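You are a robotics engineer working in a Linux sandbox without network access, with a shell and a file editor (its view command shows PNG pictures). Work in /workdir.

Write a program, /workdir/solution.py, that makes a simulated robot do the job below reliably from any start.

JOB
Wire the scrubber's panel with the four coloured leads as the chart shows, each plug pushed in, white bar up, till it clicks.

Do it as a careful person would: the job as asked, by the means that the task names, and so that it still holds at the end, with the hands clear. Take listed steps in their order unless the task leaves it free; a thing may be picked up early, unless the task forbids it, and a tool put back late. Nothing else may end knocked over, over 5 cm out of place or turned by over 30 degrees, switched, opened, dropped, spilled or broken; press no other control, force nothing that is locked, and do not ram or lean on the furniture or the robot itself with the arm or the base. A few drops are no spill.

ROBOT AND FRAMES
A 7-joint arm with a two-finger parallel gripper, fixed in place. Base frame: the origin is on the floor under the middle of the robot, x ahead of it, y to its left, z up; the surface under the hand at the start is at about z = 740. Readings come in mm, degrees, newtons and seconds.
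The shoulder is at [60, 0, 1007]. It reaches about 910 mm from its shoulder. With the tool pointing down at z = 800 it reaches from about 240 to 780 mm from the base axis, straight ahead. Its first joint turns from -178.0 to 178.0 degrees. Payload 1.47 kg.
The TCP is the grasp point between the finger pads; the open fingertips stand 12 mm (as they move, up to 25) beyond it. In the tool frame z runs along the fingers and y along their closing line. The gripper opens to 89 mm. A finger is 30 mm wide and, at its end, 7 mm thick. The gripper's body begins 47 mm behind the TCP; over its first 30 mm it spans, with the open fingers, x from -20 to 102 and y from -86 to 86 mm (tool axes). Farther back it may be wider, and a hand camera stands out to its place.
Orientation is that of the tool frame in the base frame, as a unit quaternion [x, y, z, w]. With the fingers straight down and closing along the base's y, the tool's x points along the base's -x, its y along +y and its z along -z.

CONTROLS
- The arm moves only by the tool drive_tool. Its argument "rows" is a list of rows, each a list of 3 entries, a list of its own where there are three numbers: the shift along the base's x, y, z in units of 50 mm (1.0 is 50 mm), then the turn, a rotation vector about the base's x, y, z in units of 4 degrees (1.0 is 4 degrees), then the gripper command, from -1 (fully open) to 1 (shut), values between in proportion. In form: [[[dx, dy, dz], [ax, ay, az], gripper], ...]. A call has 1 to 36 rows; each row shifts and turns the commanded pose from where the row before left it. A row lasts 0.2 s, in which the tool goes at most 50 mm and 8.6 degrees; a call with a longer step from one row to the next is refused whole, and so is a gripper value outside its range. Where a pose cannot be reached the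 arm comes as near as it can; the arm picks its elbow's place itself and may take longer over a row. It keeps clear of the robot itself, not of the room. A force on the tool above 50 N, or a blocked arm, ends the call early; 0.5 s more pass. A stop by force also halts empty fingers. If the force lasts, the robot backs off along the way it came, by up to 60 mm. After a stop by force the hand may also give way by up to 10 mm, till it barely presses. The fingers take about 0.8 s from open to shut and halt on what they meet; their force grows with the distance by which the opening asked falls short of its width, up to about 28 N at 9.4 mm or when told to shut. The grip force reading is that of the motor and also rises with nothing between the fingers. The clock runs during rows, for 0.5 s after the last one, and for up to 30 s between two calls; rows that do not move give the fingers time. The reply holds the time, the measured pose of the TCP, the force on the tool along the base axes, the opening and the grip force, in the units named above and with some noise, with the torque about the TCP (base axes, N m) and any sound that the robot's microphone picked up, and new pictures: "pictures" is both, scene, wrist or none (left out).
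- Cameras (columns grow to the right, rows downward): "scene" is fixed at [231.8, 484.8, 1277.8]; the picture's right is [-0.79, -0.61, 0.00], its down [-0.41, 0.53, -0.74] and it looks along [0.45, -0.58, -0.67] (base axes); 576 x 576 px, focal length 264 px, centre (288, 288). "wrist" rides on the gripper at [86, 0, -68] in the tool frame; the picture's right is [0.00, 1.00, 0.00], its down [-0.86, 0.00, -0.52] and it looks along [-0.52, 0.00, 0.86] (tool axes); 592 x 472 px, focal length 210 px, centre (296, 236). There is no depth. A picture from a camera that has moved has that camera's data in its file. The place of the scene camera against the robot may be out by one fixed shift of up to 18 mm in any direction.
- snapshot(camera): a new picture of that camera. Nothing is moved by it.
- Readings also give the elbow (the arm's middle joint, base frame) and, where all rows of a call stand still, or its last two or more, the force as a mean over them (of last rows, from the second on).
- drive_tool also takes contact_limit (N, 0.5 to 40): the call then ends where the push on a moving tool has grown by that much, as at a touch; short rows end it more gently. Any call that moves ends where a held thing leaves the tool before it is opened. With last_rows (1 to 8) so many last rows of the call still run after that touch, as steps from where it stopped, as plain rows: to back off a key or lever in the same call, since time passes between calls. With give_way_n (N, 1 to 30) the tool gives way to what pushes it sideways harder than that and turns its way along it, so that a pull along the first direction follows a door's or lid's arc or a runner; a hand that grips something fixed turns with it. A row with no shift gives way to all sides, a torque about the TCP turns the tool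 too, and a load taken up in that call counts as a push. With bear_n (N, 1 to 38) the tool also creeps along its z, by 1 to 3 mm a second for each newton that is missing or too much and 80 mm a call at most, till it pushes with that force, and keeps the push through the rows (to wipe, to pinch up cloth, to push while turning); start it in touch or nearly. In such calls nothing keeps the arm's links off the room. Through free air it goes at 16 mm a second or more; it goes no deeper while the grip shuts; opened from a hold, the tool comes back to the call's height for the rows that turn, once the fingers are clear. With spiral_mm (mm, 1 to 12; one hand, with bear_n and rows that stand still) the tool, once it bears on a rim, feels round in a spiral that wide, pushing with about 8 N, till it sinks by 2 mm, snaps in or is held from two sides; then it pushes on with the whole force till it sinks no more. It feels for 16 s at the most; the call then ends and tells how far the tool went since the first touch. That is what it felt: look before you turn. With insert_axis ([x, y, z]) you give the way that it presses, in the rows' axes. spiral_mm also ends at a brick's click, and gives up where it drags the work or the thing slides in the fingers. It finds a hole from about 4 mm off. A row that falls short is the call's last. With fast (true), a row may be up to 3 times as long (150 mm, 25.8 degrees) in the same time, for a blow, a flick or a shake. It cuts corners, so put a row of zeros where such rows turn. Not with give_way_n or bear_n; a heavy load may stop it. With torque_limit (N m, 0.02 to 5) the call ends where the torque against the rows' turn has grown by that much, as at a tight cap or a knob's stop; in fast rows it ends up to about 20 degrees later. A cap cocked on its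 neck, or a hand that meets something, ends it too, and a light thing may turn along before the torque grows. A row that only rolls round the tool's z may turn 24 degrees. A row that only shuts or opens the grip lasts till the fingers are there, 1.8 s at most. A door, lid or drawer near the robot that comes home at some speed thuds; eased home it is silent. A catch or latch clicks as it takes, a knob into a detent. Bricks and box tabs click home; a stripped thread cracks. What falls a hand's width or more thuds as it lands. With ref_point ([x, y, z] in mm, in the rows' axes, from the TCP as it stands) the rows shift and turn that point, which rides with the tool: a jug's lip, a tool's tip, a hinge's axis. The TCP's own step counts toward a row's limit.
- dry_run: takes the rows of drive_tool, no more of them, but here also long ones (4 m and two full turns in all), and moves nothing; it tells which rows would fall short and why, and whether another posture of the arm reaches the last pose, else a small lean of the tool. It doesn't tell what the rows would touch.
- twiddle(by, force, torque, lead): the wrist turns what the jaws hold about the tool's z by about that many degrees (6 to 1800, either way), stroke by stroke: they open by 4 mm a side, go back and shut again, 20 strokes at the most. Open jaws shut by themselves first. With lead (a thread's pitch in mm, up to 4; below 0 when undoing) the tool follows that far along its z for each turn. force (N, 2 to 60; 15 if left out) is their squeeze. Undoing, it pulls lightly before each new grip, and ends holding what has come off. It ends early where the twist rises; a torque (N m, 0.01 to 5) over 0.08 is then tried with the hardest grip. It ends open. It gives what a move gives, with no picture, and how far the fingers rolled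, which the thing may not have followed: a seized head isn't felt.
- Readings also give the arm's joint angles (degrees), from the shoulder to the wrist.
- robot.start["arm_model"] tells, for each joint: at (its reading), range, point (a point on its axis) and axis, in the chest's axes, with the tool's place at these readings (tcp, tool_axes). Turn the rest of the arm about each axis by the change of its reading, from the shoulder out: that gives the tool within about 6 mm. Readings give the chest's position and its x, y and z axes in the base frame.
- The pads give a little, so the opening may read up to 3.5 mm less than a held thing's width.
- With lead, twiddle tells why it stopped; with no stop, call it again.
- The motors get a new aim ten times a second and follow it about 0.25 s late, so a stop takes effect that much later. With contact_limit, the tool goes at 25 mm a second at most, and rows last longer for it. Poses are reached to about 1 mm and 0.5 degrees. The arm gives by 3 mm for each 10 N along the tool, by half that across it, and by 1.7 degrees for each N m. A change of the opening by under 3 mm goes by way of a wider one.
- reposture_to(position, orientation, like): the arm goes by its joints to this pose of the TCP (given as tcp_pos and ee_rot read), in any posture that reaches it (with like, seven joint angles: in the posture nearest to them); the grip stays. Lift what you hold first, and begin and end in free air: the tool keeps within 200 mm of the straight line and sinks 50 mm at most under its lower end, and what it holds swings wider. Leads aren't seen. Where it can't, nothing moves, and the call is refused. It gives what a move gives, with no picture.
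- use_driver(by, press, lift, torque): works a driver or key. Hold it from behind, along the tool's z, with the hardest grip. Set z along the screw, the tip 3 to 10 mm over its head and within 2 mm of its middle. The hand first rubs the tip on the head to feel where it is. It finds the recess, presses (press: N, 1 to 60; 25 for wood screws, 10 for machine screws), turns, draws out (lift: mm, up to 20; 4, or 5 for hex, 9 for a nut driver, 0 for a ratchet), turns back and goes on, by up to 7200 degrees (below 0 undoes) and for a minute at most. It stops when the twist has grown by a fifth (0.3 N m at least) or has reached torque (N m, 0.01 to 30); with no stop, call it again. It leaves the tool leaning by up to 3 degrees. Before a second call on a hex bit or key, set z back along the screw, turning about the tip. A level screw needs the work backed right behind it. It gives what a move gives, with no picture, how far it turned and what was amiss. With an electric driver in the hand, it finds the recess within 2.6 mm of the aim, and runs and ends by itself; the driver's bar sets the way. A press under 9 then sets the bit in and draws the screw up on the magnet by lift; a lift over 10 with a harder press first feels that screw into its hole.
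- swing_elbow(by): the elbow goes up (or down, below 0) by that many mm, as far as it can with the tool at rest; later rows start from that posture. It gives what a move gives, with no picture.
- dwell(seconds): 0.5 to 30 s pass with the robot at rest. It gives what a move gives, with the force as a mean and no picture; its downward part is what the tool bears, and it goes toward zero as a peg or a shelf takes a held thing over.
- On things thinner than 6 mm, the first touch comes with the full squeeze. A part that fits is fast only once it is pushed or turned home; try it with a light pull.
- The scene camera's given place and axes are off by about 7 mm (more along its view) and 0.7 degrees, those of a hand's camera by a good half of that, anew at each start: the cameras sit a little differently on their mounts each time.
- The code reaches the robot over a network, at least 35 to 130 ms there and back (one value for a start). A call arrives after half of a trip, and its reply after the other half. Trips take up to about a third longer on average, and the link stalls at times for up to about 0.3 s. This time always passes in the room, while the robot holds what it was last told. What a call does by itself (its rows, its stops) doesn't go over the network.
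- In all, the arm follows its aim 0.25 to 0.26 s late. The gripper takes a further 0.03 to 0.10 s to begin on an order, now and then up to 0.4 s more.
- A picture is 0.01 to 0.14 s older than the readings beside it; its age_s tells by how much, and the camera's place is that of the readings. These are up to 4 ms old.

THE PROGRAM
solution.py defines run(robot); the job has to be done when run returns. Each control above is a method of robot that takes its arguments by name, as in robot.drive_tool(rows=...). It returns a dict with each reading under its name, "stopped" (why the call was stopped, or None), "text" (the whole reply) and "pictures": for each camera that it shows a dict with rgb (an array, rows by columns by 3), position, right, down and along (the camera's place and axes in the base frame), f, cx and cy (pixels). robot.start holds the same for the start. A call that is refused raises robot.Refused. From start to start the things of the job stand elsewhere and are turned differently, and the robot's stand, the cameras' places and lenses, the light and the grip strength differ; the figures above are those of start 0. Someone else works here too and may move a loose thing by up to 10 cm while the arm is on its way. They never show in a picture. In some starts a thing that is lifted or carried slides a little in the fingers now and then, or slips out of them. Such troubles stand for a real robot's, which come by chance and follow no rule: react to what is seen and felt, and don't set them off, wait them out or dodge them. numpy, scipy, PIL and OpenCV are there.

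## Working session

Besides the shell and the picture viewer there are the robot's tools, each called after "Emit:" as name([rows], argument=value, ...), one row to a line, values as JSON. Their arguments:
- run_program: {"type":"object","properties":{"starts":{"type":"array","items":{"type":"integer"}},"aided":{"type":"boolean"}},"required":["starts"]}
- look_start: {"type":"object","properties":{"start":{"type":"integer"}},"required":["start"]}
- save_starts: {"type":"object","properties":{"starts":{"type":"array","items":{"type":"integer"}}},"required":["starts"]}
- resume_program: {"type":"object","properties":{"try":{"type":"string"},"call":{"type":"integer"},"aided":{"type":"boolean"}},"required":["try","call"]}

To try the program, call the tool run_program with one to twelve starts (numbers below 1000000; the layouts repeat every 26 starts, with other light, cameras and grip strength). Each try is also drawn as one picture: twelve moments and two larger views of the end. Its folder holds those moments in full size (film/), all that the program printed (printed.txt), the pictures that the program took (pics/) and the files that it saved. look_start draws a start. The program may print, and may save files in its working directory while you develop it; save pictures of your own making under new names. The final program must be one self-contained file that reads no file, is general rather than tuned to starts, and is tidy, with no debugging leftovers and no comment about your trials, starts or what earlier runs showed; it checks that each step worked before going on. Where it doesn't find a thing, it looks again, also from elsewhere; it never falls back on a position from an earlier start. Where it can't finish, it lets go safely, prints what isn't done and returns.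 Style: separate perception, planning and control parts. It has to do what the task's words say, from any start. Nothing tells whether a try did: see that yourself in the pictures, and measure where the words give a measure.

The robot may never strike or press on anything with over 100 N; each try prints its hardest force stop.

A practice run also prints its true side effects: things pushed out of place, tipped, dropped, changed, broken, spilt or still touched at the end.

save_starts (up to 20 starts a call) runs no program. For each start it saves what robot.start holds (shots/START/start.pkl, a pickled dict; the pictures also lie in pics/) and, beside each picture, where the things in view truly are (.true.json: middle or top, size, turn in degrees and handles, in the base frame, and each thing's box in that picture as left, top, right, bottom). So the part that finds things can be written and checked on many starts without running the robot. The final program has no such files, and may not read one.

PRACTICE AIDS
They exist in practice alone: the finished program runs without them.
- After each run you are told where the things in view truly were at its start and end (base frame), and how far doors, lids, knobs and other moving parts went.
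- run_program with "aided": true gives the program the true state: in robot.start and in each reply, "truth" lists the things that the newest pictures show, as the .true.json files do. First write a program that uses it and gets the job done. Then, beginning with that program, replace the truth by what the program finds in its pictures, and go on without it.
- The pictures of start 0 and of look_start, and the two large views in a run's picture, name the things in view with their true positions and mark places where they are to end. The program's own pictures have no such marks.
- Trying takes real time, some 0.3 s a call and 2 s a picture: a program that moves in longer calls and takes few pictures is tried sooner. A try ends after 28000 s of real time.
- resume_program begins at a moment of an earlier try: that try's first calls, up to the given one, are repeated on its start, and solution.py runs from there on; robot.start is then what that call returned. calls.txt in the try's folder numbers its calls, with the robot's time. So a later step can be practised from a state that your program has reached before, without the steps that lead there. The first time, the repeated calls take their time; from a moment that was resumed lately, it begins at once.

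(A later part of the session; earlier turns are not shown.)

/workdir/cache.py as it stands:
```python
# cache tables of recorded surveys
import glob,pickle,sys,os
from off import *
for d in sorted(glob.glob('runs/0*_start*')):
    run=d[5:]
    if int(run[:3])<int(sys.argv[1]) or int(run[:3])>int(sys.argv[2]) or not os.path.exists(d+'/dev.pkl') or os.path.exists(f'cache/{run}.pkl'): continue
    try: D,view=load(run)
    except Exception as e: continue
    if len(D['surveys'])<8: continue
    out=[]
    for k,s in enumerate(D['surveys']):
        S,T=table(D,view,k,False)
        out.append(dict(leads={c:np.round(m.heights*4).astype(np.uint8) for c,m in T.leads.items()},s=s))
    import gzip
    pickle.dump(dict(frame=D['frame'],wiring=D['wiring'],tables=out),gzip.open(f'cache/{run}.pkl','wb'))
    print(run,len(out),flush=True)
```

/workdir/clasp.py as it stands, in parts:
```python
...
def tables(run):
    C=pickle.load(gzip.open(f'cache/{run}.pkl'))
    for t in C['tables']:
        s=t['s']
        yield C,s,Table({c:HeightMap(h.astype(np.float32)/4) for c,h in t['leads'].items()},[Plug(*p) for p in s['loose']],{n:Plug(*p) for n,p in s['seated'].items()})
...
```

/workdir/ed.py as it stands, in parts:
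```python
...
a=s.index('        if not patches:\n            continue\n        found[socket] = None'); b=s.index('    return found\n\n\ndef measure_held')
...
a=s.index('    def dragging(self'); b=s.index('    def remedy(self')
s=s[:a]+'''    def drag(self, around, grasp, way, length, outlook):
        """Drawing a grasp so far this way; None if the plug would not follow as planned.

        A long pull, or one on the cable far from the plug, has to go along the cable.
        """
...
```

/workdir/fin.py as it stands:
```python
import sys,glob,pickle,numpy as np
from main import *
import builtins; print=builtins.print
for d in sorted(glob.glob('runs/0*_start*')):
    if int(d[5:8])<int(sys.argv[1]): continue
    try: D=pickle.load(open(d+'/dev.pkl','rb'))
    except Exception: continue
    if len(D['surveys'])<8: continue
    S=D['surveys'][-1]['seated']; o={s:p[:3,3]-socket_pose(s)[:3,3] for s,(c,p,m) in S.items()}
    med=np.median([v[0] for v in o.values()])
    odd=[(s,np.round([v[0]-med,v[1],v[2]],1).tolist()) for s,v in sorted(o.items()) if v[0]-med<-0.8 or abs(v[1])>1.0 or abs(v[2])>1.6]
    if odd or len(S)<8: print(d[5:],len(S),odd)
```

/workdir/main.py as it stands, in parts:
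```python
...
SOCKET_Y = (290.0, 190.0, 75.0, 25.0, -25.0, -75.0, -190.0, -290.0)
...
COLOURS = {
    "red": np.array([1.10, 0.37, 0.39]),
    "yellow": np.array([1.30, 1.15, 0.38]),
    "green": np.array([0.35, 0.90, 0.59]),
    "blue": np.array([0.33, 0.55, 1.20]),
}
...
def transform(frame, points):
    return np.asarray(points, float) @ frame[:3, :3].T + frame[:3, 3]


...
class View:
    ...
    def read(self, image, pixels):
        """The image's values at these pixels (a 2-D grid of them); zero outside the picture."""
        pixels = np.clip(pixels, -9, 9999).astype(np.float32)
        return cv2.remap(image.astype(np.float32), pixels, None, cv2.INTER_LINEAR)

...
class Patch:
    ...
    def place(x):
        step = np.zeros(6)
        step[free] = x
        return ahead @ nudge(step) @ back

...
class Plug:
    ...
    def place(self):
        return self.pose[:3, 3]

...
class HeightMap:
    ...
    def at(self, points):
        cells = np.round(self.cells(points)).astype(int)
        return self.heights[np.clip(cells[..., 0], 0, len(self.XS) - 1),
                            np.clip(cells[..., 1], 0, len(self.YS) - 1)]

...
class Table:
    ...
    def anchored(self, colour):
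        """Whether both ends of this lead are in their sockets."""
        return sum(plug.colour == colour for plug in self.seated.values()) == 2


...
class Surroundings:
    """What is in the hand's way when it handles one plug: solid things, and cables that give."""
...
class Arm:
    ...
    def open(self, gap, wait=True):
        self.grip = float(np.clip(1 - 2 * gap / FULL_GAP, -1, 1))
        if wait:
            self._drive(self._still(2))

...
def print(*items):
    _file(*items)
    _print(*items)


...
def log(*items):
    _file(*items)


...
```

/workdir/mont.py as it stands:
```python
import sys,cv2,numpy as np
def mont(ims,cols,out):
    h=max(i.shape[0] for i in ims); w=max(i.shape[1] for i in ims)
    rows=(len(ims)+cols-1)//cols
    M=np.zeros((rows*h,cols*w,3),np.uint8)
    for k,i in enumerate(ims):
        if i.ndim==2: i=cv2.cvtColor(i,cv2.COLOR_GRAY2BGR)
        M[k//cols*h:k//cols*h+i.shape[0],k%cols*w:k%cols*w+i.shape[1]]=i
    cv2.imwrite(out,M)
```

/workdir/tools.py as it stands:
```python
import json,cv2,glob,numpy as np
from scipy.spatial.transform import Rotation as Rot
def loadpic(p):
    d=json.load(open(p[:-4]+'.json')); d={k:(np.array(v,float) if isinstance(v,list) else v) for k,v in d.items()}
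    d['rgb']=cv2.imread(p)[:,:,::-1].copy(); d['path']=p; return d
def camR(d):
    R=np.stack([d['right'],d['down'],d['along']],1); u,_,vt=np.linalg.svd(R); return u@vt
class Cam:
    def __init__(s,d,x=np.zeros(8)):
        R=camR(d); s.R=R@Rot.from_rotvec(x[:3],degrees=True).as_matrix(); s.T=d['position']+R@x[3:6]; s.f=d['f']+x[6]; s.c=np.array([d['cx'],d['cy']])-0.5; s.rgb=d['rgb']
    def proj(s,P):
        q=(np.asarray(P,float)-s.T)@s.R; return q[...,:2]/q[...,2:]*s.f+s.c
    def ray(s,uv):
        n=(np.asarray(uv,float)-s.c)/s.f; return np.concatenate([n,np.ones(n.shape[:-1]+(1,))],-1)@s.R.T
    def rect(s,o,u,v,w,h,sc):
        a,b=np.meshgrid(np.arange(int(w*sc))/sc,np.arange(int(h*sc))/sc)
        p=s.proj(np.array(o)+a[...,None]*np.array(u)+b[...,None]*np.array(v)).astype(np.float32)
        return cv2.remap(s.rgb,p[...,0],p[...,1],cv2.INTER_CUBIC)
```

```bash
cd /workdir && cat src/e_control.py
```

```text
# ======================================================================================
# Control
# ======================================================================================

class Setback(Exception):
    """A step did not work out; the job goes on from a fresh look."""


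class Arm:
    """Moves the hand between poses given in the panel's frame, and takes pictures."""

    def __init__(self, robot):
        self.robot, self.reply = robot, robot.start
        self.frame, self.mount = np.eye(4), np.eye(4)
        self.table_colour = None
        self.grip = -1.0
        self.snaps = self.pops = 0

    @property
    def hand(self):
        tool = np.eye(4)
        tool[:3, :3] = Rotation.from_quat(self.reply["ee_rot"]).as_matrix()
        tool[:3, 3] = self.reply["tcp_pos"]
        return inverse(self.frame) @ tool @ TOOL_IN_HAND

    @property
    def gap(self):
        return self.reply["finger_gap"]

    @property
    def side(self):
        return 1 if self.reply["joint angles"][6] > 0 else -1

    @property
    def contorted(self):
        """Whether the first joint is near its stop or the wrist has flipped over."""
        joints = self.reply["joint angles"]
        return abs(joints[0]) > 125 or joints[5] < 0

    def _call(self, control, **arguments):
        try:
            return control(**arguments)
        except self.robot.Refused as refusal:
            raise Setback(f"a call was refused: {refusal}") from refusal

    def _act(self, control, **arguments):
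        self.reply = self._call(control, **arguments)
        heard = str(self.reply.get("heard", ""))
        self.snaps += heard.count("snap")
        self.pops += heard.count("pop")
        log_reply(self.reply)

    def _rows(self, waypoints, stride, turn):
        rows, here = [], self.frame @ self.hand
        for waypoint in waypoints:
            there = self.frame @ waypoint
            shift = there[:3, 3] - here[:3, 3]
            spin = Rotation.from_matrix(there[:3, :3] @ here[:3, :3].T).as_rotvec(degrees=True)
            count = int(np.ceil(max(np.linalg.norm(shift) / stride, np.linalg.norm(spin) / turn) - 1e-3))
            if count:
                rows += [[(shift / count / 50).tolist(), (spin / count / 4).tolist(), self.grip]] * count
                here = there
        return rows

    def _still(self, count):
        return [[[0, 0, 0], [0, 0, 0], self.grip]] * count

    def _drive(self, rows, **options):
        """Runs rows; returns whether they ran to their end."""
        for first in range(0, len(rows), 36):
            self._act(self.robot.drive_tool, rows=rows[first:first + 36], **options)
            if self.reply["stopped"]:
                return False
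        return True

    def can_follow(self, *waypoints):
        rows = self._rows(waypoints, 4000, 60) + self._still(1)
        return "short" not in self._call(self.robot.dry_run, rows=rows)["text"]

    def move(self, *waypoints, stride=36.0, **guard):
        """Goes along a way on which nothing should resist."""
        if not self._drive(self._rows(waypoints, stride, 7.0) + self._still(1), **guard):
            raise Setback(f"the arm was stopped: {self.reply['stopped']}")
        if distance(self.hand, waypoints[-1]) > 12:
            raise Setback("the arm fell short")

    def settle(self, target, tolerance, tries=4):
        """Goes to a pose nearby and takes out what is left of the error."""
        for _ in range(tries):
            error = inverse(target) @ self.hand
            turn = np.degrees(Rotation.from_matrix(error[:3, :3]).magnitude())
            if np.abs(error[:3, 3]).max() < tolerance and turn < 1.5 * tolerance:
                return
            self.move(target, stride=6.0)

    def feel(self, *waypoints, force, stride):
        """Goes slowly along a way until something resists with this force."""
        self._drive(self._rows(waypoints, stride, 2.0) + self._still(1), contact_limit=force)

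    def search_and_push(self, force):
        """Feels for an opening with what is held, and pushes it in along the panel's x."""
        self._drive(self._still(4), bear_n=force, spiral_mm=5, insert_axis=self.frame[:3, 0].tolist())

    def open(self, gap, wait=True):
        self.grip = float(np.clip(1 - 2 * gap / FULL_GAP, -1, 1))
        if wait:
            self._drive(self._still(2))

    def wind_wrist(self, side, bearing):
        """Goes to the plain posture at this bearing (base frame), high up, with the wrist on this side."""
        for radius, shoulder, elbow in ((460, 10, 103), (530, 20, 88), (410, -15, 125)):
            place = pose([SHOULDER[0], 0, TABLE_Z + 260], bearing) @ pose([radius, 0, 0])
            self._drive(self._rows([inverse(self.frame) @ place @ pose(yaw=35 * self.side)], 36.0, 7.0))
            tool = place @ pose(yaw=35 * side) @ TOOL_IN_HAND
            try:
                return self._act(self.robot.reposture_to, position=tool[:3, 3].tolist(),
                                 orientation=Rotation.from_matrix(tool[:3, :3]).as_quat().tolist(),
                                 like=[bearing, shoulder, 0, elbow, 0, 180 - shoulder - elbow, 145 * side])
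            except Setback as setback:
                print("The arm kept its posture:", setback)
        raise Setback("the arm found no way to its plain posture")

    def view_of(self, picture):
        view = View(picture, self.gap)
        view.camera = inverse(self.frame) @ view.reported @ self.mount
        if self.table_colour is not None:
            view.sort_colours(self.table_colour)
        return view

    def look(self):
        self._drive(self._still(1), pictures="wrist")
        log_view(self)
        return self.view_of(self.reply["pictures"]["wrist"])


class Job:
    """Finds the panel, reads the chart, and then looks, plans and acts until all plugs are in."""

    MOST_STEPS = 60
    LIGHT = 4.0         # N: a touch
    GUARD = 7.0         # N: less than it takes to pull a plug out
    PUSH = 20.0         # N: enough to push a plug home
    # The least and the most that the shut fingers' opening may read, for each kind of step.
    GAPS = {"insert": (20, 22.8), "lay": (15, 28), "drag": (0.5, 32), "haul": (0.5, 12)}

    def __init__(self, robot):
        self.robot, self.arm = robot, Arm(robot)
        self.wiring = None
        self.views = []
        self.table = Table({}, [], {})
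        self.home = set()       # the sockets whose plugs clicked, or were felt to be home
        self.tried = []

    @property
    def reach(self):
        return Reach(self.arm.frame, self.arm.side)

    @property
    def planner(self):
        return Planner(self.reach, self.table, self.wiring, self.tried)

    def travel(self, hand, side, *onward):
        """Goes over the panel's height to a pose from which the arm can go on to the others."""
        arm = self.arm

        def route():
            return [self.reach.overhead(arm.hand, arm.side), self.reach.overhead(hand, side), hand]

        if side != arm.side or arm.contorted or not arm.can_follow(*route(), *onward):
            log("   wind wrist", side, "was", arm.side, joints(arm))
            arm.move(route()[0])
            arm.wind_wrist(side, self.reach.bearing(hand[:3, 3]) + heading(arm.frame))
            if not arm.can_follow(*route(), *onward):
                raise Setback("out of reach")
        arm.move(*route())

    # ---- Looking ----

    def look_from(self, viewpoints):
        """Pictures from those of the camera's places (x, y, z, yaw, pitch) that the arm gets to."""
        views = []
        self.arm.open(FULL_GAP, wait=False)
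        for *camera, yaw, pitch in viewpoints:
            hand = self.reach.viewpoint(np.array(camera, float), yaw, pitch)
            try:
                if hand is not None:
                    self.travel(hand, self.arm.side)
                    views.append(self.arm.look())
            except Setback as setback:
                print("No picture from there:", setback)
        return views

    def find_panel(self):
        """Seeks the panel from where the hand is and, failing that, from all around."""
        arm = self.arm
        first = arm.look()
        arm.wind_wrist(arm.side, 0)
        if self.measure_panel(first):
            return
        for bearing in (0, 40, -40, 80, -80):
            arm.wind_wrist(arm.side, bearing)
            lookout = pose([SHOULDER[0], 0, TABLE_Z + 320], bearing) @ pose([380, 0, 0], pitch=12)
            arm.move(inverse(arm.frame) @ lookout)
            if self.measure_panel(arm.look()):
                return
        raise Setback("the panel was not found")

    def measure_panel(self, view):
        """If the view shows the panel, looks at it closely and takes it for the frame of all poses."""
        arm, side = self.arm, self.arm.side
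        rough, score = search_panel(view)
        log("panel rough", rough[:3, 3], heading(rough), score)
        if score < 0.35:
            return False
        arm.frame = rough
        views = self.look_from([(-190, 0, 250, 0, 12)])
        rough, score = search_panel(views[0]) if views else (rough, 0)
        log("panel rough", rough[:3, 3], heading(rough), score)
        if score < 0.45:
            return False
        arm.frame = rough
        views += self.look_from([(-130, 150 * side, 215, -10 * side, 0),
                                 (-170, -170 * side, 210, 45 * side, 10),
                                 (-200, 0, 170, 10 * side, 35)])
        fit = calibrate(views, rough)
        log_fit(fit)
        if fit.agreement < 0.7 or len(views) < 3:
            return False
        arm.frame, arm.mount = fit.panel, fit.mount
        for view in views:
            view.camera = fit.camera(view)
        arm.table_colour = table_colour(views)
        return True

    def find_wiring(self):
        for viewpoint in ((-70, 0, 320, 0, 42), (-130, 80, 300, 0, 48), (-130, -80, 300, 0, 48),
                          (-40, 0, 300, 0, 55), (-100, 0, 360, 0, 35)):
            for view in self.look_from([viewpoint]):
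                self.wiring = read_chart(view)
                log("wiring", self.wiring)
            if self.wiring:
                return
        raise Setback("the chart could not be read")

    def survey(self, effort):
        """Looks along the panel and notes all plugs and cables.

        After the sound of a plug coming out, no plug counts as home until it has been pressed again.
        """
        popped, self.arm.pops = self.arm.pops, 0
        if popped:
            self.home = set()
        viewpoints = survey_viewpoints(self.table, effort, not self.views, popped)
        if abs(self.arm.hand[1, 3] - viewpoints[0][1]) > abs(self.arm.hand[1, 3] - viewpoints[-1][1]):
            viewpoints.reverse()
        views = self.look_from(viewpoints)
        if len(views) < 2:
            raise Setback("the table could not be looked over")
        self.views, self.table = views, read_table(views, self.wiring, self.table)
        self.home &= {socket for socket in self.table.seated if not self.stands_out(socket)}
        log_table(self)

    def stands_out(self, socket):
        """Whether this plug is seen to be short of home; once all are in, a little behind the rest counts."""
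        depths = {socket: plug.place[0] + PLUG_FRONT for socket, plug in self.table.seated.items()}
        if len(depths) == len(SOCKET_Y) and self.planner.presses(socket) < 2:
            return depths[socket] < max(-4, np.median(list(depths.values())) - 0.9)
        return depths[socket] < -4

    # ---- Handling ----

    def aim(self, step):
        """Takes a close look at the plug; returns the step's grasp, set right by what that shows."""
        grasp, old = step.grasp, step.grasp.plug
        others = [plug.pose for plug in self.table.loose if plug is not old and plug.colour == old.colour]
        patch = Patch(self.arm.look().without(bulk_of(others)), old.colour, old.place)
        alone, cost = refine_plug([patch], old.pose, [15, 15, 0, 0, 0, 30])
        match = match_of([patch], cost)
        log("   close", describe(Plug(old.colour, alone, match)))
        least, farthest = (0.2, 9) if step.kind == "drag" else (0.45, 5)
        if match < least or distance(alone, old.pose) > farthest:
            raise Setback("the plug is no longer where it was")
        earlier = patches_of(self.views, old.colour, old.place, others=others)[:2]
        new = fit_plug([patch] + earlier, old.colour, alone)
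        change = footprint(new.pose) @ inverse(footprint(old.pose))
        return replace(grasp, plug=replace(old, pose=change @ old.pose), hand=change @ grasp.hand)

    def come_down(self, step):
        """Brings the open fingers down to the step's grasp; returns that, set right by sight."""
        arm, grasp = self.arm, step.grasp
        arm.open(grasp.gap, wait=False)
        rise = [0, 0, 43 if grasp.hand[2, 3] < 50 else 20]
        self.travel(shifted(backed_off(grasp.hand), rise), step.side, grasp.hand, *step.path, *step.further)
        if grasp.part != "cable" and step.kind != "press":
            grasp = self.aim(step)
        arm.settle(shifted(backed_off(grasp.hand), rise), 1.0, tries=2)
        arm.feel(backed_off(grasp.hand), grasp.hand, force=self.GUARD, stride=5)
        if grasp.part == "body" and arm.reply["stopped"] and 3 < distance(arm.hand, grasp.hand) < 10:
            # The fingers are astride the plug already; drawn in, they get past a neighbour.
            log("   narrowing", (arm.hand[:3, 3] - grasp.hand[:3, 3]).round(1))
            arm.open(grasp.plug.width + 3)
            arm.feel(grasp.hand, force=self.GUARD, stride=2)
        log("   down", (arm.hand[:3, 3] - grasp.hand[:3, 3]).round(1))
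        if distance(arm.hand, grasp.hand) > 5:
            raise Setback("something is under the fingers")
        if not arm.reply["stopped"]:
            arm.settle(grasp.hand, 1.2, tries=1)
        return grasp

    def take_hold(self, step):
        """Comes down on the step's grasp and shuts the fingers; returns the grasp as it came out."""
        arm, grasp = self.arm, self.come_down(step)
        if not arm.can_follow(*step.path, *step.further):
            raise Setback("the arm could not go on from the grasp")
        arm.open(0)
        grasp = replace(grasp, hand=arm.hand)
        log("   gap", arm.gap, arm.reply["grip_force"], "held", grasp.held[:3, 3].round(1), joints(arm))
        thinnest, thickest = self.GAPS[step.kind]
        if not thinnest <= arm.gap <= thickest:
            raise Setback(f"the fingers did not close squarely on the plug's {grasp.part} alone")
        return grasp

    def carry(self, grasp, path):
        """Follows a path with what is held. If a cable snags, takes the plug back."""
        arm = self.arm
        try:
            arm.move(*path, stride=20, contact_limit=self.GUARD)
        except Setback:
            if arm.gap > 1:
                far = np.linalg.norm((arm.hand - grasp.hand)[:2, 3]) > 30 and (arm.hand - grasp.hand)[2, 3] > 15
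                back = grasp.carrying(arm.hand @ grasp.held, grasp.hand @ grasp.held)[1:-1] if far else []
                arm.move(*back, shifted(grasp.hand, [0, 0, 6]), stride=20, contact_limit=1.3 * self.GUARD)
                arm.feel(shifted(grasp.hand, [0, 0, 1.5]), force=self.LIGHT, stride=5)
            raise

    def set_down(self, grasp, path):
        self.carry(grasp, path[:-1])
        self.arm.feel(path[-1], force=self.LIGHT, stride=5)

    def push_home(self, held, socket):
        """Pushes a plug whose nose touches its socket; returns whether it clicked.

        One that jams askew on its way in is turned about its nose onto the socket's axis and pushed again.
        """
        arm, snaps = self.arm, self.arm.snaps
        for _ in range(2):
            arm.search_and_push(self.PUSH)
            plug = arm.hand @ held
            x, y, z = (socket_pose(socket) - plug)[:3, 3]
            log("   pushed", -np.array([x, y, z]).round(1), "snap", arm.snaps - snaps, joints(arm))
            if arm.snaps > snaps or x > 8.5:
                break
            nose = pose(plug[:3, 3] + [PLUG_TIP, y, z])
            yaw, pitch = np.clip(np.degrees(np.arctan2([-y, -z], PLUG_TIP)) + [0, NOSE_UP / 2], -12, 12)
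            arm.feel(nose @ pose(yaw=yaw, pitch=pitch) @ inverse(nose) @ arm.hand, force=self.GUARD, stride=0.8)
            log("   squared", ((arm.hand @ held)[:3, 3] - socket_pose(socket)[:3, 3]).round(1), round(yaw), round(pitch))
        return arm.snaps > snaps

    def push_in(self, grasp, socket):
        """Lines the plug up with its socket by sight and pushes it in till it clicks, in a few tries."""
        arm, held = self.arm, grasp.held
        around = Surroundings(self.table, grasp.plug)
        for _ in range(3):
            held = measure_held(arm.look(), grasp.plug.colour, arm.hand, held)
            if held is None:
                raise Setback("the plug is no longer in the fingers")
            entered = shifted(socket_pose(socket), [-4, 0, 0]) @ inverse(held)
            if around.collides(entered, 22.0) or self.reach.slack(entered, arm.side) < -3:
                raise Setback("the plug has slid too far in the fingers")
            start = shifted(before_socket(socket), [4, 0, 0]) @ inverse(held)
            arm.settle(start, 0.8, tries=2)
            log("   at", ((arm.hand @ held)[:3, 3] - socket_pose(socket)[:3, 3]).round(1), "held", held[:3, 3].round(1))
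            arm.feel(shifted(arm.hand, [23, 0, 0]), force=self.LIGHT, stride=1.5)
            touched = (arm.hand @ held)[0, 3]
            log("   touched", ((arm.hand @ held)[:3, 3] - socket_pose(socket)[:3, 3]).round(1))
            if self.push_home(held, socket):
                return
            arm.move(shifted(arm.hand, [start[0, 3] - 4 - arm.hand[0, 3], 0, 0]), stride=5)
            held = held_by_touch(held, entered, -PLUG_TIP - touched)
        raise Setback("the plug would not go in")

    def insert(self, step):
        """Carries a plug to its socket and pushes it in; if that fails, lays it down near by."""
        arm, grasp = self.arm, self.take_hold(step)
        self.carry(grasp, grasp.carrying(grasp.hand @ grasp.held, before_socket(step.socket)))
        try:
            self.push_in(grasp, step.socket)
        except Setback:
            if arm.gap > 10:
                path = self.planner.putting_down(replace(grasp, plug=step.grasp.plug), arm.hand @ grasp.held)
                self.set_down(grasp, path)
                self.note_moved(step.grasp.plug, arm.hand @ grasp.held)
            raise
        self.table.loose.remove(step.grasp.plug)
        self.note_home(step)

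    def rearrange(self, step):
        grasp = self.take_hold(step)
        self.set_down(grasp, step.path)
        self.note_moved(step.grasp.plug, self.arm.hand @ grasp.held)

    def note_home(self, step):
        self.table.seated[step.socket] = replace(step.grasp.plug, pose=socket_pose(step.socket))
        self.home.add(step.socket)

    def note_moved(self, plug, place):
        self.table.loose = [replace(plug, pose=place) if other is plug else other for other in self.table.loose]

    def press(self, step):
        """Pushes a plug that is in its socket with the fingertips, and feels whether it is home."""
        arm = self.arm
        self.come_down(step)
        arm.feel(shifted(step.path[-1], [7, 0, 0]), force=0.8 * self.PUSH, stride=0.8)
        short = (step.path[-1] - arm.hand)[0, 3]
        log("   pressed short by %.1f" % short, joints(arm))
        arm.move(shifted(arm.hand, [-4, 0, 0]), stride=4)
        if abs(short) > 3.5:
            raise Setback("the plug is not home")
        self.note_home(step)

    def let_go(self):
        """Opens the fingers a little and takes the hand up."""
        arm = self.arm
        if arm.grip > 0.99:
            arm.open(arm.gap + 9)
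        clear = shifted(arm.hand, 22 * arm.hand[:3, 2] - [2, 0, 0])
        up = shifted(clear, [-8, 0, max(0, SAFE_Z - 50 - clear[2, 3])])
        with contextlib.suppress(Setback):      # a move may end just where the plug leaves the fingers
            return arm.move(clear, up, stride=20)
        arm.move(up, stride=20)

    def attempt(self, step):
        """Does a step and leaves the hand empty and up, whatever happens."""
        log_step(step, self.arm)
        self.tried.append(step)
        try:
            {"insert": self.insert, "press": self.press}.get(step.kind, self.rearrange)(step)
            if step.kind == "insert":
                self.tried.pop()
        except Setback as setback:
            print(f"Setback with a {step.grasp.plug.colour} plug: {setback}")
        finally:
            self.let_go()

    def work(self, effort):
        """Does what the last look calls for; returns whether there was anything to be done.

        Plugs that stick in their sockets but may have come loose are pressed home first.
        """
        missing = len(SOCKET_Y) - len(self.table.seated) - len(self.table.loose)
        doubtful = sorted(set(self.table.seated) - self.home, reverse=bool(self.arm.hand[1, 3] < 0))
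        steps = [step for step in map(self.planner.pressing, doubtful) if step]
        if not steps and (effort or not missing):
            steps = [step for step in [self.planner.next_step()] if step]
        for step in steps:
            self.attempt(step)
        return bool(steps)

    def wire(self):
        effort = 0
        for _ in range(self.MOST_STEPS):
            try:
                self.survey(effort)
                if len(self.home) == len(SOCKET_Y):
                    return
                lost = len(self.table.seated) + len(self.table.loose) < len(SOCKET_Y)
                effort = int(lost) if self.work(effort) else effort + 1
            except (Setback, ValueError) as setback:
                print("Setback:", setback)
                effort += 1
            if effort > 5:
                return

    def run(self):
        try:
            self.find_panel()
            self.find_wiring()
            self.wire()
        except Setback as setback:
            print("Cannot go on:", setback)
        for socket, name in enumerate(SOCKET_NAMES):
            if socket not in self.table.seated:
                print(f"Not done: there is no plug in socket {name}.")
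            elif socket not in self.home:
                print(f"Not done: the plug in socket {name} may not be home.")
        if len(self.home) == len(SOCKET_Y):
            print("All eight plugs are home.")


def run(robot):
    Job(robot).run()
```

```bash
cd /workdir && export OMP_NUM_THREADS=1 && pgrep -fa cache.py; ls cache | grep 029; python3 fin.py 16
```

```text
8585 timeout 500 python cache.py 29 29
029_start100.pkl
029_start102.pkl
029_start103.pkl
016_start16 8 [(2, [-0.9, -0.2, -0.0])]
016_start22 7 []
016_start23 8 [(0, [-1.1, -0.4, 0.1])]
016_start25 8 [(2, [-2.6, -0.9, -0.0])]
019_start22 8 [(6, [-0.9, 0.0, 0.1])]
020_start50 8 [(2, [-0.9, -0.0, 0.7]), (3, [-0.3, 0.3, 1.7])]
025_start54 8 [(4, [-1.2, -1.0, -0.5])]
025_start56 8 [(2, [-1.2, -1.3, -0.4])]
025_start92 8 [(2, [-2.1, -1.4, 0.3]), (4, [-1.4, 0.1, 0.7])]
026_start31 8 [(0, [0.3, -1.4, -1.0]), (5, [-1.3, 1.7, 1.5]), (7, [0.2, 1.4, -1.2])]
029_start91 8 [(4, [-1.1, -2.1, 1.6])]
```

```bash
cd /workdir && export OMP_NUM_THREADS=1 && cat > clasp2.py <<'E'
import glob,re
from clasp import *
for f in sorted(glob.glob('cache/*.pkl')):
    run=f[6:-4]; L=open(f'runs/{run}/log.txt').read().split('\n')
    steps={}; k=-1
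    for i,l in enumerate(L):
        if l.startswith('SURVEY'): k=int(l.split()[1])
        if l.startswith('STEP insert') or l.startswith('STEP lay'): steps[k]=[l,'']
        if l.startswith('Setb') and k in steps: steps[k][1]=l[14:70]
    out=[]
    for k,(C,s,T) in enumerate(tables(run)):
        if k in steps:
            l=steps[k][0]; col=l.split()[2]; hand=np.array(re.search(r'hand \[(.*?)\]',l).group(1).split(),float); to=np.array(re.search(r'to \[(.*?)\]',l).group(1).split(),float)
            plug=min((p for p in T.loose if p.colour==col),key=lambda p:np.linalg.norm(p.place-hand))
            A=Surroundings(T,plug); way=np.linspace(plug.place,to,120)
            names=[c for c,lead in T.leads.items() if any(lead is o for o in A.overlying) and lead.at(way).any()]
            if names: out.append(f"{k}:{l.split()[1][:3]} {col[0]}{l.split()[5]}<{''.join(n[0].upper() if T.anchored(n) else n[0] for n in names)}{'!' if steps[k][1] else ''}{'^' if plug.place[2]>=20 else ''}")
    print(run,out,flush=True)
E
sleep 200; pgrep -fa cache.py; timeout 370 python3 clasp2.py
```

```text
020_start27 ['6:ins y2<G']
020_start28 ['2:ins y2<g', '6:lay rNone<B']
020_start30 ['2:ins b4<r']
020_start37 ['5:ins r0<B']
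020_start38 []
020_start39 ['7:ins b4<R', '10:ins g7<Y']
020_start47 []
020_start48 ['5:ins r0<B!', '6:ins r0<B']
020_start50 ['1:ins b4<r', '8:ins r0<B']
020_start51 ['4:ins g5<r', '6:ins b4<R']
020_start55 []
020_start66 ['4:ins r0<B', '5:ins y2<g', '9:ins g5<Y!']
025_start53 ['6:ins y2<G']
025_start54 ['1:ins y2<g', '6:lay rNone<B', '8:lay gNone<YB']
025_start56 ['2:ins b4<r', '5:ins g7<y']
025_start63 ['3:ins g5<y', '6:ins r0<B!', '7:ins r0<B']
025_start64 ['9:lay bNone<R']
025_start65 ['6:lay rNone<yB^', '7:lay rNone<y', '8:ins r3<y']
025_start73 ['3:ins b4<R', '9:ins g7<Y']
025_start74 ['5:ins r0<B']
025_start76 []
025_start77 ['8:ins b4<R']
025_start81 []
025_start92 ['4:ins r0<B', '5:ins y2<g', '6:lay yNone<g', '10:lay gNone<Y', '11:lay gNone<YB!^', '12:lay gNone<Y!^', '13:lay gNone<B!^', '14:lay gNone<YB!^', '15:ins g5<YB!^']
026_start26 ['6:ins r0<B']
026_start31 ['5:ins b1<r', '10:lay gNone<YB', '14:lay rNone<B', '18:ins r0<B']
026_start32 ['6:ins y2<g', '9:lay rNone<B']
026_start34 ['4:lay bNone<r']
026_start35 ['6:ins r0<b']
026_start36 ['4:ins r0<B']
026_start41 ['5:ins r0<B']
026_start42 ['2:ins y2<g']
026_start43 ['4:ins y2<g', '6:ins r0<B']
026_start44 ['4:ins r0<B', '9:ins y2<G']
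026_start45 ['5:ins r0<b']
026_start59 ['2:ins b4<r!', '6:ins g7<Y', '7:ins b4<R']
029_start100 ['5:ins r0<B']
029_start102 []
029_start103 ['4:ins b4<R']
029_start107 []
029_start118 ['4:ins r0<B', '5:ins y2<g']
029_start46 ['8:lay rNone<B']
029_start49 ['4:ins g7<Y', '6:ins b4<R']
029_start57 ['4:ins b4<R']
029_start68 ['2:ins y2<g']
029_start80 ['2:ins y2<g', '7:lay rNone<B']
029_start89 ['5:ins r0<B']
029_start91 ['4:ins g5<b', '7:ins g7<y']
```

```bash
cd /workdir && export OMP_NUM_THREADS=1 && grep -E "^(SURVEY|STEP|Setb)" runs/029_start91/log.txt | cut -c1-200; cat vs.py; cat off.py | head -60
```

```text
SURVEY 0 views 6 to 11 t 65.5 seated [] home []
STEP insert red body -> 0 side -1 gap 36.0 cost 0.0/0.0 hand [-111.    7.   26.] [9. 0. 0.] to [-39. 290.  57.] t 65.5
SURVEY 1 views 14 to 19 t 147.3 seated [0] home [0]
STEP insert yellow body -> 2 side 1 gap 36.0 cost 0.0/2.4 hand [ -42. -271.   26.] [27.  0.  0.] to [-39.  75.  57.] t 147.3
SURVEY 2 views 22 to 27 t 235.4 seated [0, 2] home [0, 2]
STEP drag green body -> None side 1 gap 36.0 cost 3.0/14.9 hand [-62. -37.  26.] [-16.   0.   0.] to [-50.   6.  28.] t 235.4
SURVEY 3 views 29 to 33 t 297.6 seated [0, 2] home [0, 2]
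STEP insert blue body -> 4 side 1 gap 36.0 cost 0.0/5.6 hand [-125.  210.   26.] [33.  0.  0.] to [-39. -25.  57.] t 297.6
SURVEY 4 views 36 to 40 t 372.0 seated [0, 2, 4] home [0, 2, 4]
STEP insert green body -> 5 side 1 gap 31.0 cost 7.3/7.3 hand [-59.  10.  28.] [-11.  -8.  -0.] to [-43. -75.  59.] t 372.0
SURVEY 5 views 43 to 47 t 435.0 seated [0, 2, 4, 5] home [0, 2, 4, 5]
STEP drag blue cable -> None side 1 gap 22.0 cost 2.5/14.0 hand [-144.  222.   25.] [77.  0.  0.] to [-162.  149.   26.] t 435.0
SURVEY 6 views 48 to 52 t 499.0 seated [0, 2, 4, 5] home [0, 2, 4, 5]
STEP insert blue body -> 1 side 1 gap 36.0 cost 0.0/0.0 hand [-140.  197.   26.] [53.  0.  0.] to [-39. 190.  57.] t 499.0
SURVEY 7 views 55 to 58 t 550.1 seated [0, 1, 2, 4, 5] home [0, 1, 2, 4, 5]
STEP insert green body -> 7 side 1 gap 36.0 cost 9.4/9.4 hand [-110. -132.   33.] [-35.  -8.   0.] to [ -43. -290.   64.] t 550.1
SURVEY 8 views 61 to 63 t 597.5 seated [0, 1, 2, 4, 5, 7] home [0, 1, 2, 4, 5, 7]
STEP drag yellow cable -> None side -1 gap 22.0 cost 6.0/25.9 hand [-165.  -88.   25.] [-49.   0.   0.] to [-147.  -47.   26.] t 597.5
SURVEY 9 views 64 to 66 t 644.7 seated [0, 1, 2, 4, 5, 7] home [0, 1, 2, 4, 5, 7]
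STEP drag red cable -> None side -1 gap 22.0 cost 10.5/22.1 hand [-143.  165.   25.] [-99.   0.   0.] to [-132.  239.   26.] t 644.7
SURVEY 10 views 67 to 69 t 683.1 seated [0, 1, 2, 4, 5, 7] home [0, 1, 2, 4, 5, 7]
STEP insert yellow body -> 6 side 1 gap 31.0 cost 1.9/6.1 hand [ -80. -142.   26.] [-48.   0.   0.] to [ -39. -190.   57.] t 683.1
SURVEY 11 views 72 to 74 t 743.0 seated [0, 1, 2, 4, 5, 6, 7] home [0, 1, 2, 5, 6, 7]
STEP press blue boot -> 4 side 1 gap 13.0 cost 0.4/0.4 hand [-53. -25.  65.] [ 0. -4.  0.] to [-43. -25.  65.] t 743.0
SURVEY 12 views 75 to 77 t 770.6 seated [0, 1, 2, 4, 5, 6, 7] home [0, 1, 2, 4, 5, 6, 7]
STEP drag red cable -> None side -1 gap 22.0 cost 10.0/20.7 hand [-180.  201.   25.] [-109.    0.    0.] to [-154.  302.   26.] t 770.6
SURVEY 13 views 78 to 80 t 825.5 seated [0, 1, 2, 4, 5, 6, 7] home [0, 1, 2, 4, 5, 6, 7]
STEP drag red cable -> None side -1 gap 22.0 cost 3.0/16.8 hand [-138.  164.   25.] [-30.   0.   0.] to [-139.  239.   26.] t 825.5
SURVEY 14 views 81 to 83 t 857.0 seated [0, 1, 2, 4, 5, 6, 7] home [0, 1, 2, 4, 5, 6, 7]
STEP insert red body -> 3 side -1 gap 36.0 cost 0.0/0.0 hand [-98. 212.  26.] [-24.   0.   0.] to [-39.  25.  57.] t 857.0
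SURVEY 15 views 86 to 90 t 918.1 seated [0, 1, 2, 3, 4, 5, 6, 7] home [0, 1, 2, 3, 5, 7]
STEP press yellow boot -> 6 side 1 gap 13.0 cost 0.4/0.9 hand [ -52. -190.   65.] [ 0. -4.  0.] to [ -43. -190.   65.] t 918.1
STEP press blue boot -> 4 side -1 gap 13.0 cost 1.0/5.0 hand [-54. -25.  66.] [  0. -10.   0.] to [-45. -25.  66.] t 946.0
SURVEY 16 views 91 to 95 t 985.7 seated [0, 1, 2, 3, 4, 5, 6, 7] home [0, 1, 2, 3, 4, 5, 7]
STEP press yellow boot -> 6 side 1 gap 13.0 cost 1.0/5.5 hand [ -54. -190.   66.] [  0. -10.   0.] to [ -45. -190.   66.] t 985.7
SURVEY 17 views 96 to 100 t 1028.3 seated [0, 1, 2, 3, 4, 5, 6, 7] home [0, 1, 2, 3, 4, 5, 6, 7]
import sys,cv2,glob
from mont import mont
# vs.py run cols [crop] view-indexes
run=sys.argv[1]; cols=int(sys.argv[2]); ids=sys.argv[3:]; crop=ids[0]=='c'; ids=ids[crop:]
L=sorted(glob.glob(f'runs/{run}/pics/*_wrist.png'),key=lambda p:int(p.split('/')[-1].split('_')[0]))[1:]
ims=[]
for i in ids:
    im=cv2.imread(L[int(i)])[::-1,::-1].copy()
    if crop: im=cv2.resize(im[110:260,211:381],None,fx=3,fy=3,interpolation=cv2.INTER_CUBIC)
    cv2.putText(im,i+' '+L[int(i)].split('/')[-1][:3],(5,20),0,0.7,(0,255,255),2); ims.append(im)
mont(ims,cols,'v/a.png')
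# offline replay of a run's surveys:  off.py run [survey numbers]
import sys,pickle,glob,time,json,cv2,numpy as np
from main import *
import main; main._file=main._print; print=main._print
from tools import loadpic
def load(run):
    d=pickle.load(open(f'runs/{run}/dev.pkl','rb'))
    L=sorted(glob.glob(f'runs/{run}/pics/*_wrist.png'),key=lambda p:int(p.split('/')[-1].split('_')[0]))[1:]
    def view(i):
        v=View(loadpic(L[i]),d['views'][i][1]); v.camera=inverse(d['frame'])@v.reported@d['mount']; v.sort_colours(d['tc']); return v
    return d,view
def table(d,view,k,refind=True):
    s=d['surveys'][k]; S=[view(i) for i in range(s['first'],s['last']+1)]; W=d['wiring']
    seated={n:Plug(*p) for n,p in s['seated'].items()}
    loose=[Plug(*p) for p in s['loose']]
    if refind:
        known=[Plug(*p) for p in d['surveys'][k-1]['loose']] if k else []
        loose=[]
        for col in COLOURS:
            n=sum(w==col and j not in seated for j,w in enumerate(W)); loose+=find_plugs(S,col,n,seated,known) if n else []
    return S,Table(map_leads(S),loose,seated)
if __name__=='__main__':
    d,view=load(sys.argv[1])
    for k in map(int,sys.argv[2:]):
        t=time.time(); S,T=table(d,view,k); t1=time.time()
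        print('--- survey',k,'seated',sorted(T.seated))
        for p in d['surveys'][k]['loose']: print('  was',describe(Plug(*p)))
        for p in T.loose: print('  now',describe(p))
        st=Planner(Reach(d['frame'],d['surveys'][k]['side']),T,d['wiring'],[]).next_step()
        class A: reply={'time_s':0}
        if st: log_step(st,A)
        print('times %.1f %.1f'%(t1-t,time.time()-t1))
```

```bash
cd /workdir && export OMP_NUM_THREADS=1 && cat > top.py <<'E'
# top.py run k... : draws cached lead maps from above
import sys,cv2
from clasp import *
from mont import mont
run=sys.argv[1]; ks=list(map(int,sys.argv[2:])); ims=[]
BGR=dict(red=(40,40,230),blue=(230,120,30),yellow=(0,210,230),green=(40,170,40))
for k,(C,s,T) in enumerate(tables(run)):
    if k not in ks: continue
    xs=np.arange(30,-330,-1.0); ys=np.arange(400,-400,-1.0)
    P=np.stack([*np.meshgrid(xs,ys,indexing='ij'),np.zeros((len(xs),len(ys)))],-1).reshape(-1,3)
    H=np.array([T.leads[c].at(P) for c in COLOURS]); im=np.full((len(P),3),235,np.uint8)
    for i,c in enumerate(COLOURS):
        m=(H.argmax(0)==i)&(H[i]>0); im[m]=(np.array(BGR[c])[None]*np.clip(0.65+H[i][m,None]/60,0,1.1)).clip(0,255)
    im=im.reshape(len(xs),len(ys),3).copy()
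    px=lambda p:(int(400-p[1]),int(30-p[0]))
    for p in T.loose+list(T.seated.values()):
        cv2.polylines(im,[np.array([px(q) for q in transform(p.pose,np.array([[-12,-11,0],[12,-11,0],[22,0,0],[12,11,0],[-12,11,0.]]))])],True,(0,0,0),1)
    for j,y in enumerate(SOCKET_Y): cv2.putText(im,str(j),px((12,y+5)),0,0.5,BGR[C['wiring'][j]],2)
    cv2.putText(im,f'{run} {k}',(5,350),0,0.6,(0,0,0),1); ims.append(im)
mont(ims,2,'v/a.png')
E
python3 top.py 029_start91 0 2 3 4 5 7 11 15
```

```text
(no output)
```

View /workdir/v/a.png

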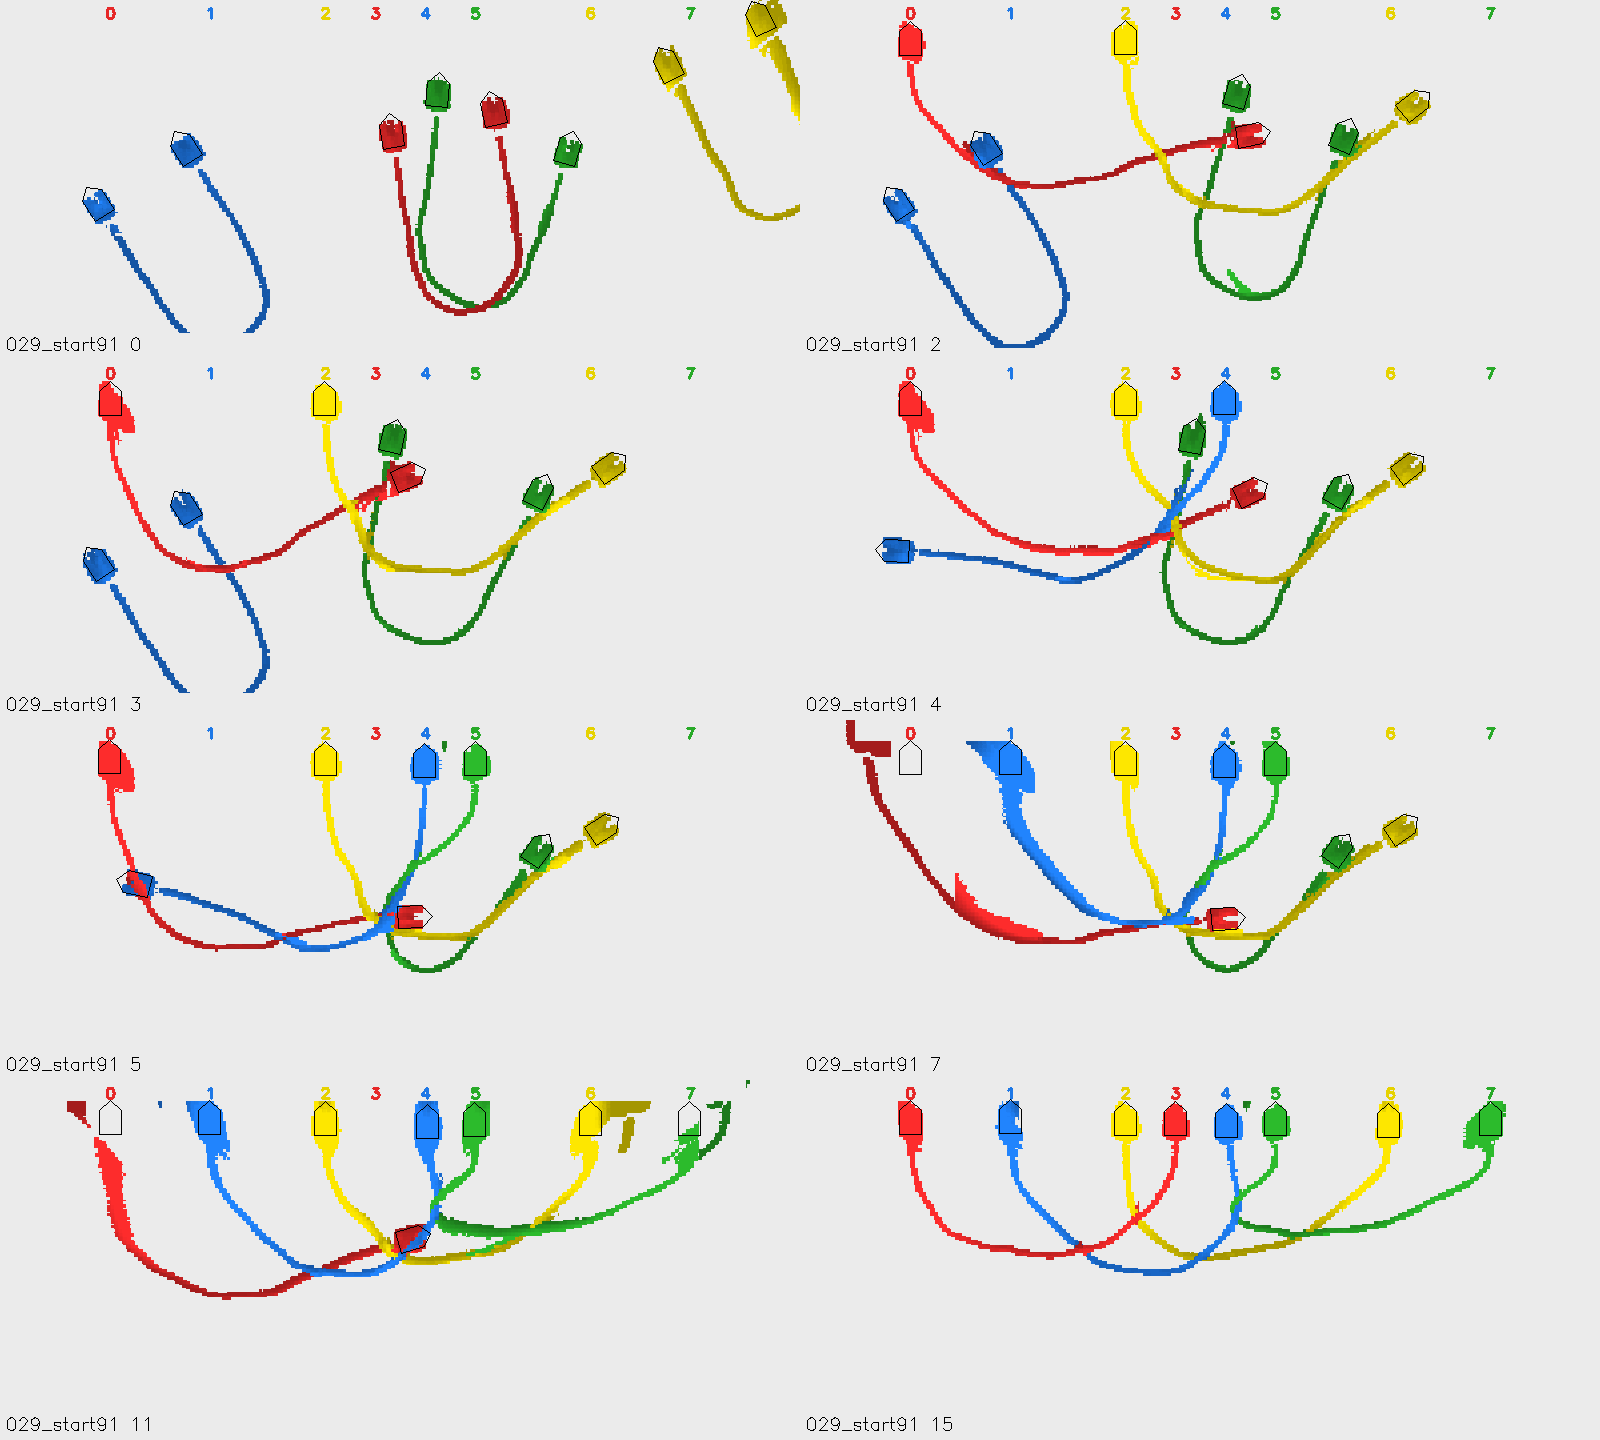

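```bash
cd /workdir && export OMP_NUM_THREADS=1 && cat sub.py cmp.py && python3 top.py 025_start56 1 2 3 5 6 7 8 9 && grep -E "^(STEP|Setb)" runs/025_start56/log.txt | cut -c1-150
```

```text
def sub(path, old, new):
    path='/workdir/src/'+{'a':'a_model','b':'b_perception','c':'c_plugs','d':'d_planning','e':'e_control','z':'z_dev'}[path]+'.py'
    s=open(path).read(); assert s.count(old)==1, (path, s.count(old), old); open(path,'w').write(s.replace(old,new))
import pickle,sys
def L(n): return {**pickle.load(open(f'{n}a.pkl','rb')),**pickle.load(open(f'{n}b.pkl','rb'))}
a,b=L(sys.argv[1]),L(sys.argv[2]); print(len(a))
for k in sorted(a):
    if (a[k] and a[k][:7])!=(b[k] and b[k][:7]): print(k,'\n   ',a[k],'\n   ',b[k])
STEP insert red body -> 0 side 1 gap 36.0 cost 0.0/0.0 hand [-124.  152.   26.] [34.  0.  0.] to [-39. 290.  58.] t 54.0
STEP insert yellow body -> 6 side 1 gap 36.0 cost 0.0/0.0 hand [-189. -219.   26.] [-5.  0.  0.] to [ -39. -190.   57.] t 128.7
STEP insert blue body -> 4 side 1 gap 36.0 cost 0.0/0.1 hand [-34. 153.  26.] [-5.  0.  0.] to [-39. -25.  57.] t 187.9
STEP insert blue body -> 1 side 1 gap 36.0 cost 9.3/9.7 hand [-43. 207.  30.] [ 43. -20.   0.] to [-52. 190.  60.] t 256.7
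STEP lay green body -> None side 1 gap 36.0 cost 0.0/12.2 hand [-101.  -81.   26.] [142.   0.   0.] to [ -66. -144.   28.] t 315.1
STEP insert green body -> 7 side 1 gap 36.0 cost 2.0/2.3 hand [ -82. -120.   29.] [-48.  -9.   0.] to [ -47. -290.   56.] t 361.7
STEP insert yellow body -> 2 side 1 gap 36.0 cost 0.5/11.0 hand [-151.  -76.   26.] [50.  0.  0.] to [-39.  75.  57.] t 415.1
STEP drag green cable -> None side 1 gap 22.0 cost 6.0/28.6 hand [-113.  -43.   25.] [64.  0.  0.] to [-196. -109.   26.] t 494.4
Setback with a green plug: the arm was stopped: stopped in row 5: the force on the tool changed by as much as was asked; the commanded pose now lies o
STEP drag green cable -> None side 1 gap 22.0 cost 6.2/26.0 hand [-100.  -25.   25.] [68.  0.  0.] to [-135.  -53.   26.] t 567.7
STEP drag red cable -> None side 1 gap 22.0 cost 22.7/61.4 hand [-72.  19.  59.] [29.  0.  0.] to [-141.  -60.   34.] t 607.5
Setback with a red plug: the fingers did not close squarely on the plug's cable alone
STEP drag green cable -> None side 1 gap 22.0 cost 5.2/19.4 hand [-116.  -25.   25.] [58.  0.  0.] to [-101. -129.   26.] t 636.9
STEP insert green body -> 5 side 1 gap 36.0 cost 0.0/0.0 hand [ -50. -101.   28.] [20.  0.  0.] to [-41. -75.  56.] t 675.5
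STEP drag red cable -> None side 1 gap 22.0 cost 4.5/15.5 hand [-103.   93.   25.] [-32.   0.   0.] to [-146.   79.   26.] t 723.8
STEP insert red body -> 3 side 1 gap 31.0 cost 2.1/2.1 hand [-76.  98.  26.] [33.  0.  0.] to [-39.  25.  58.] t 763.4
```

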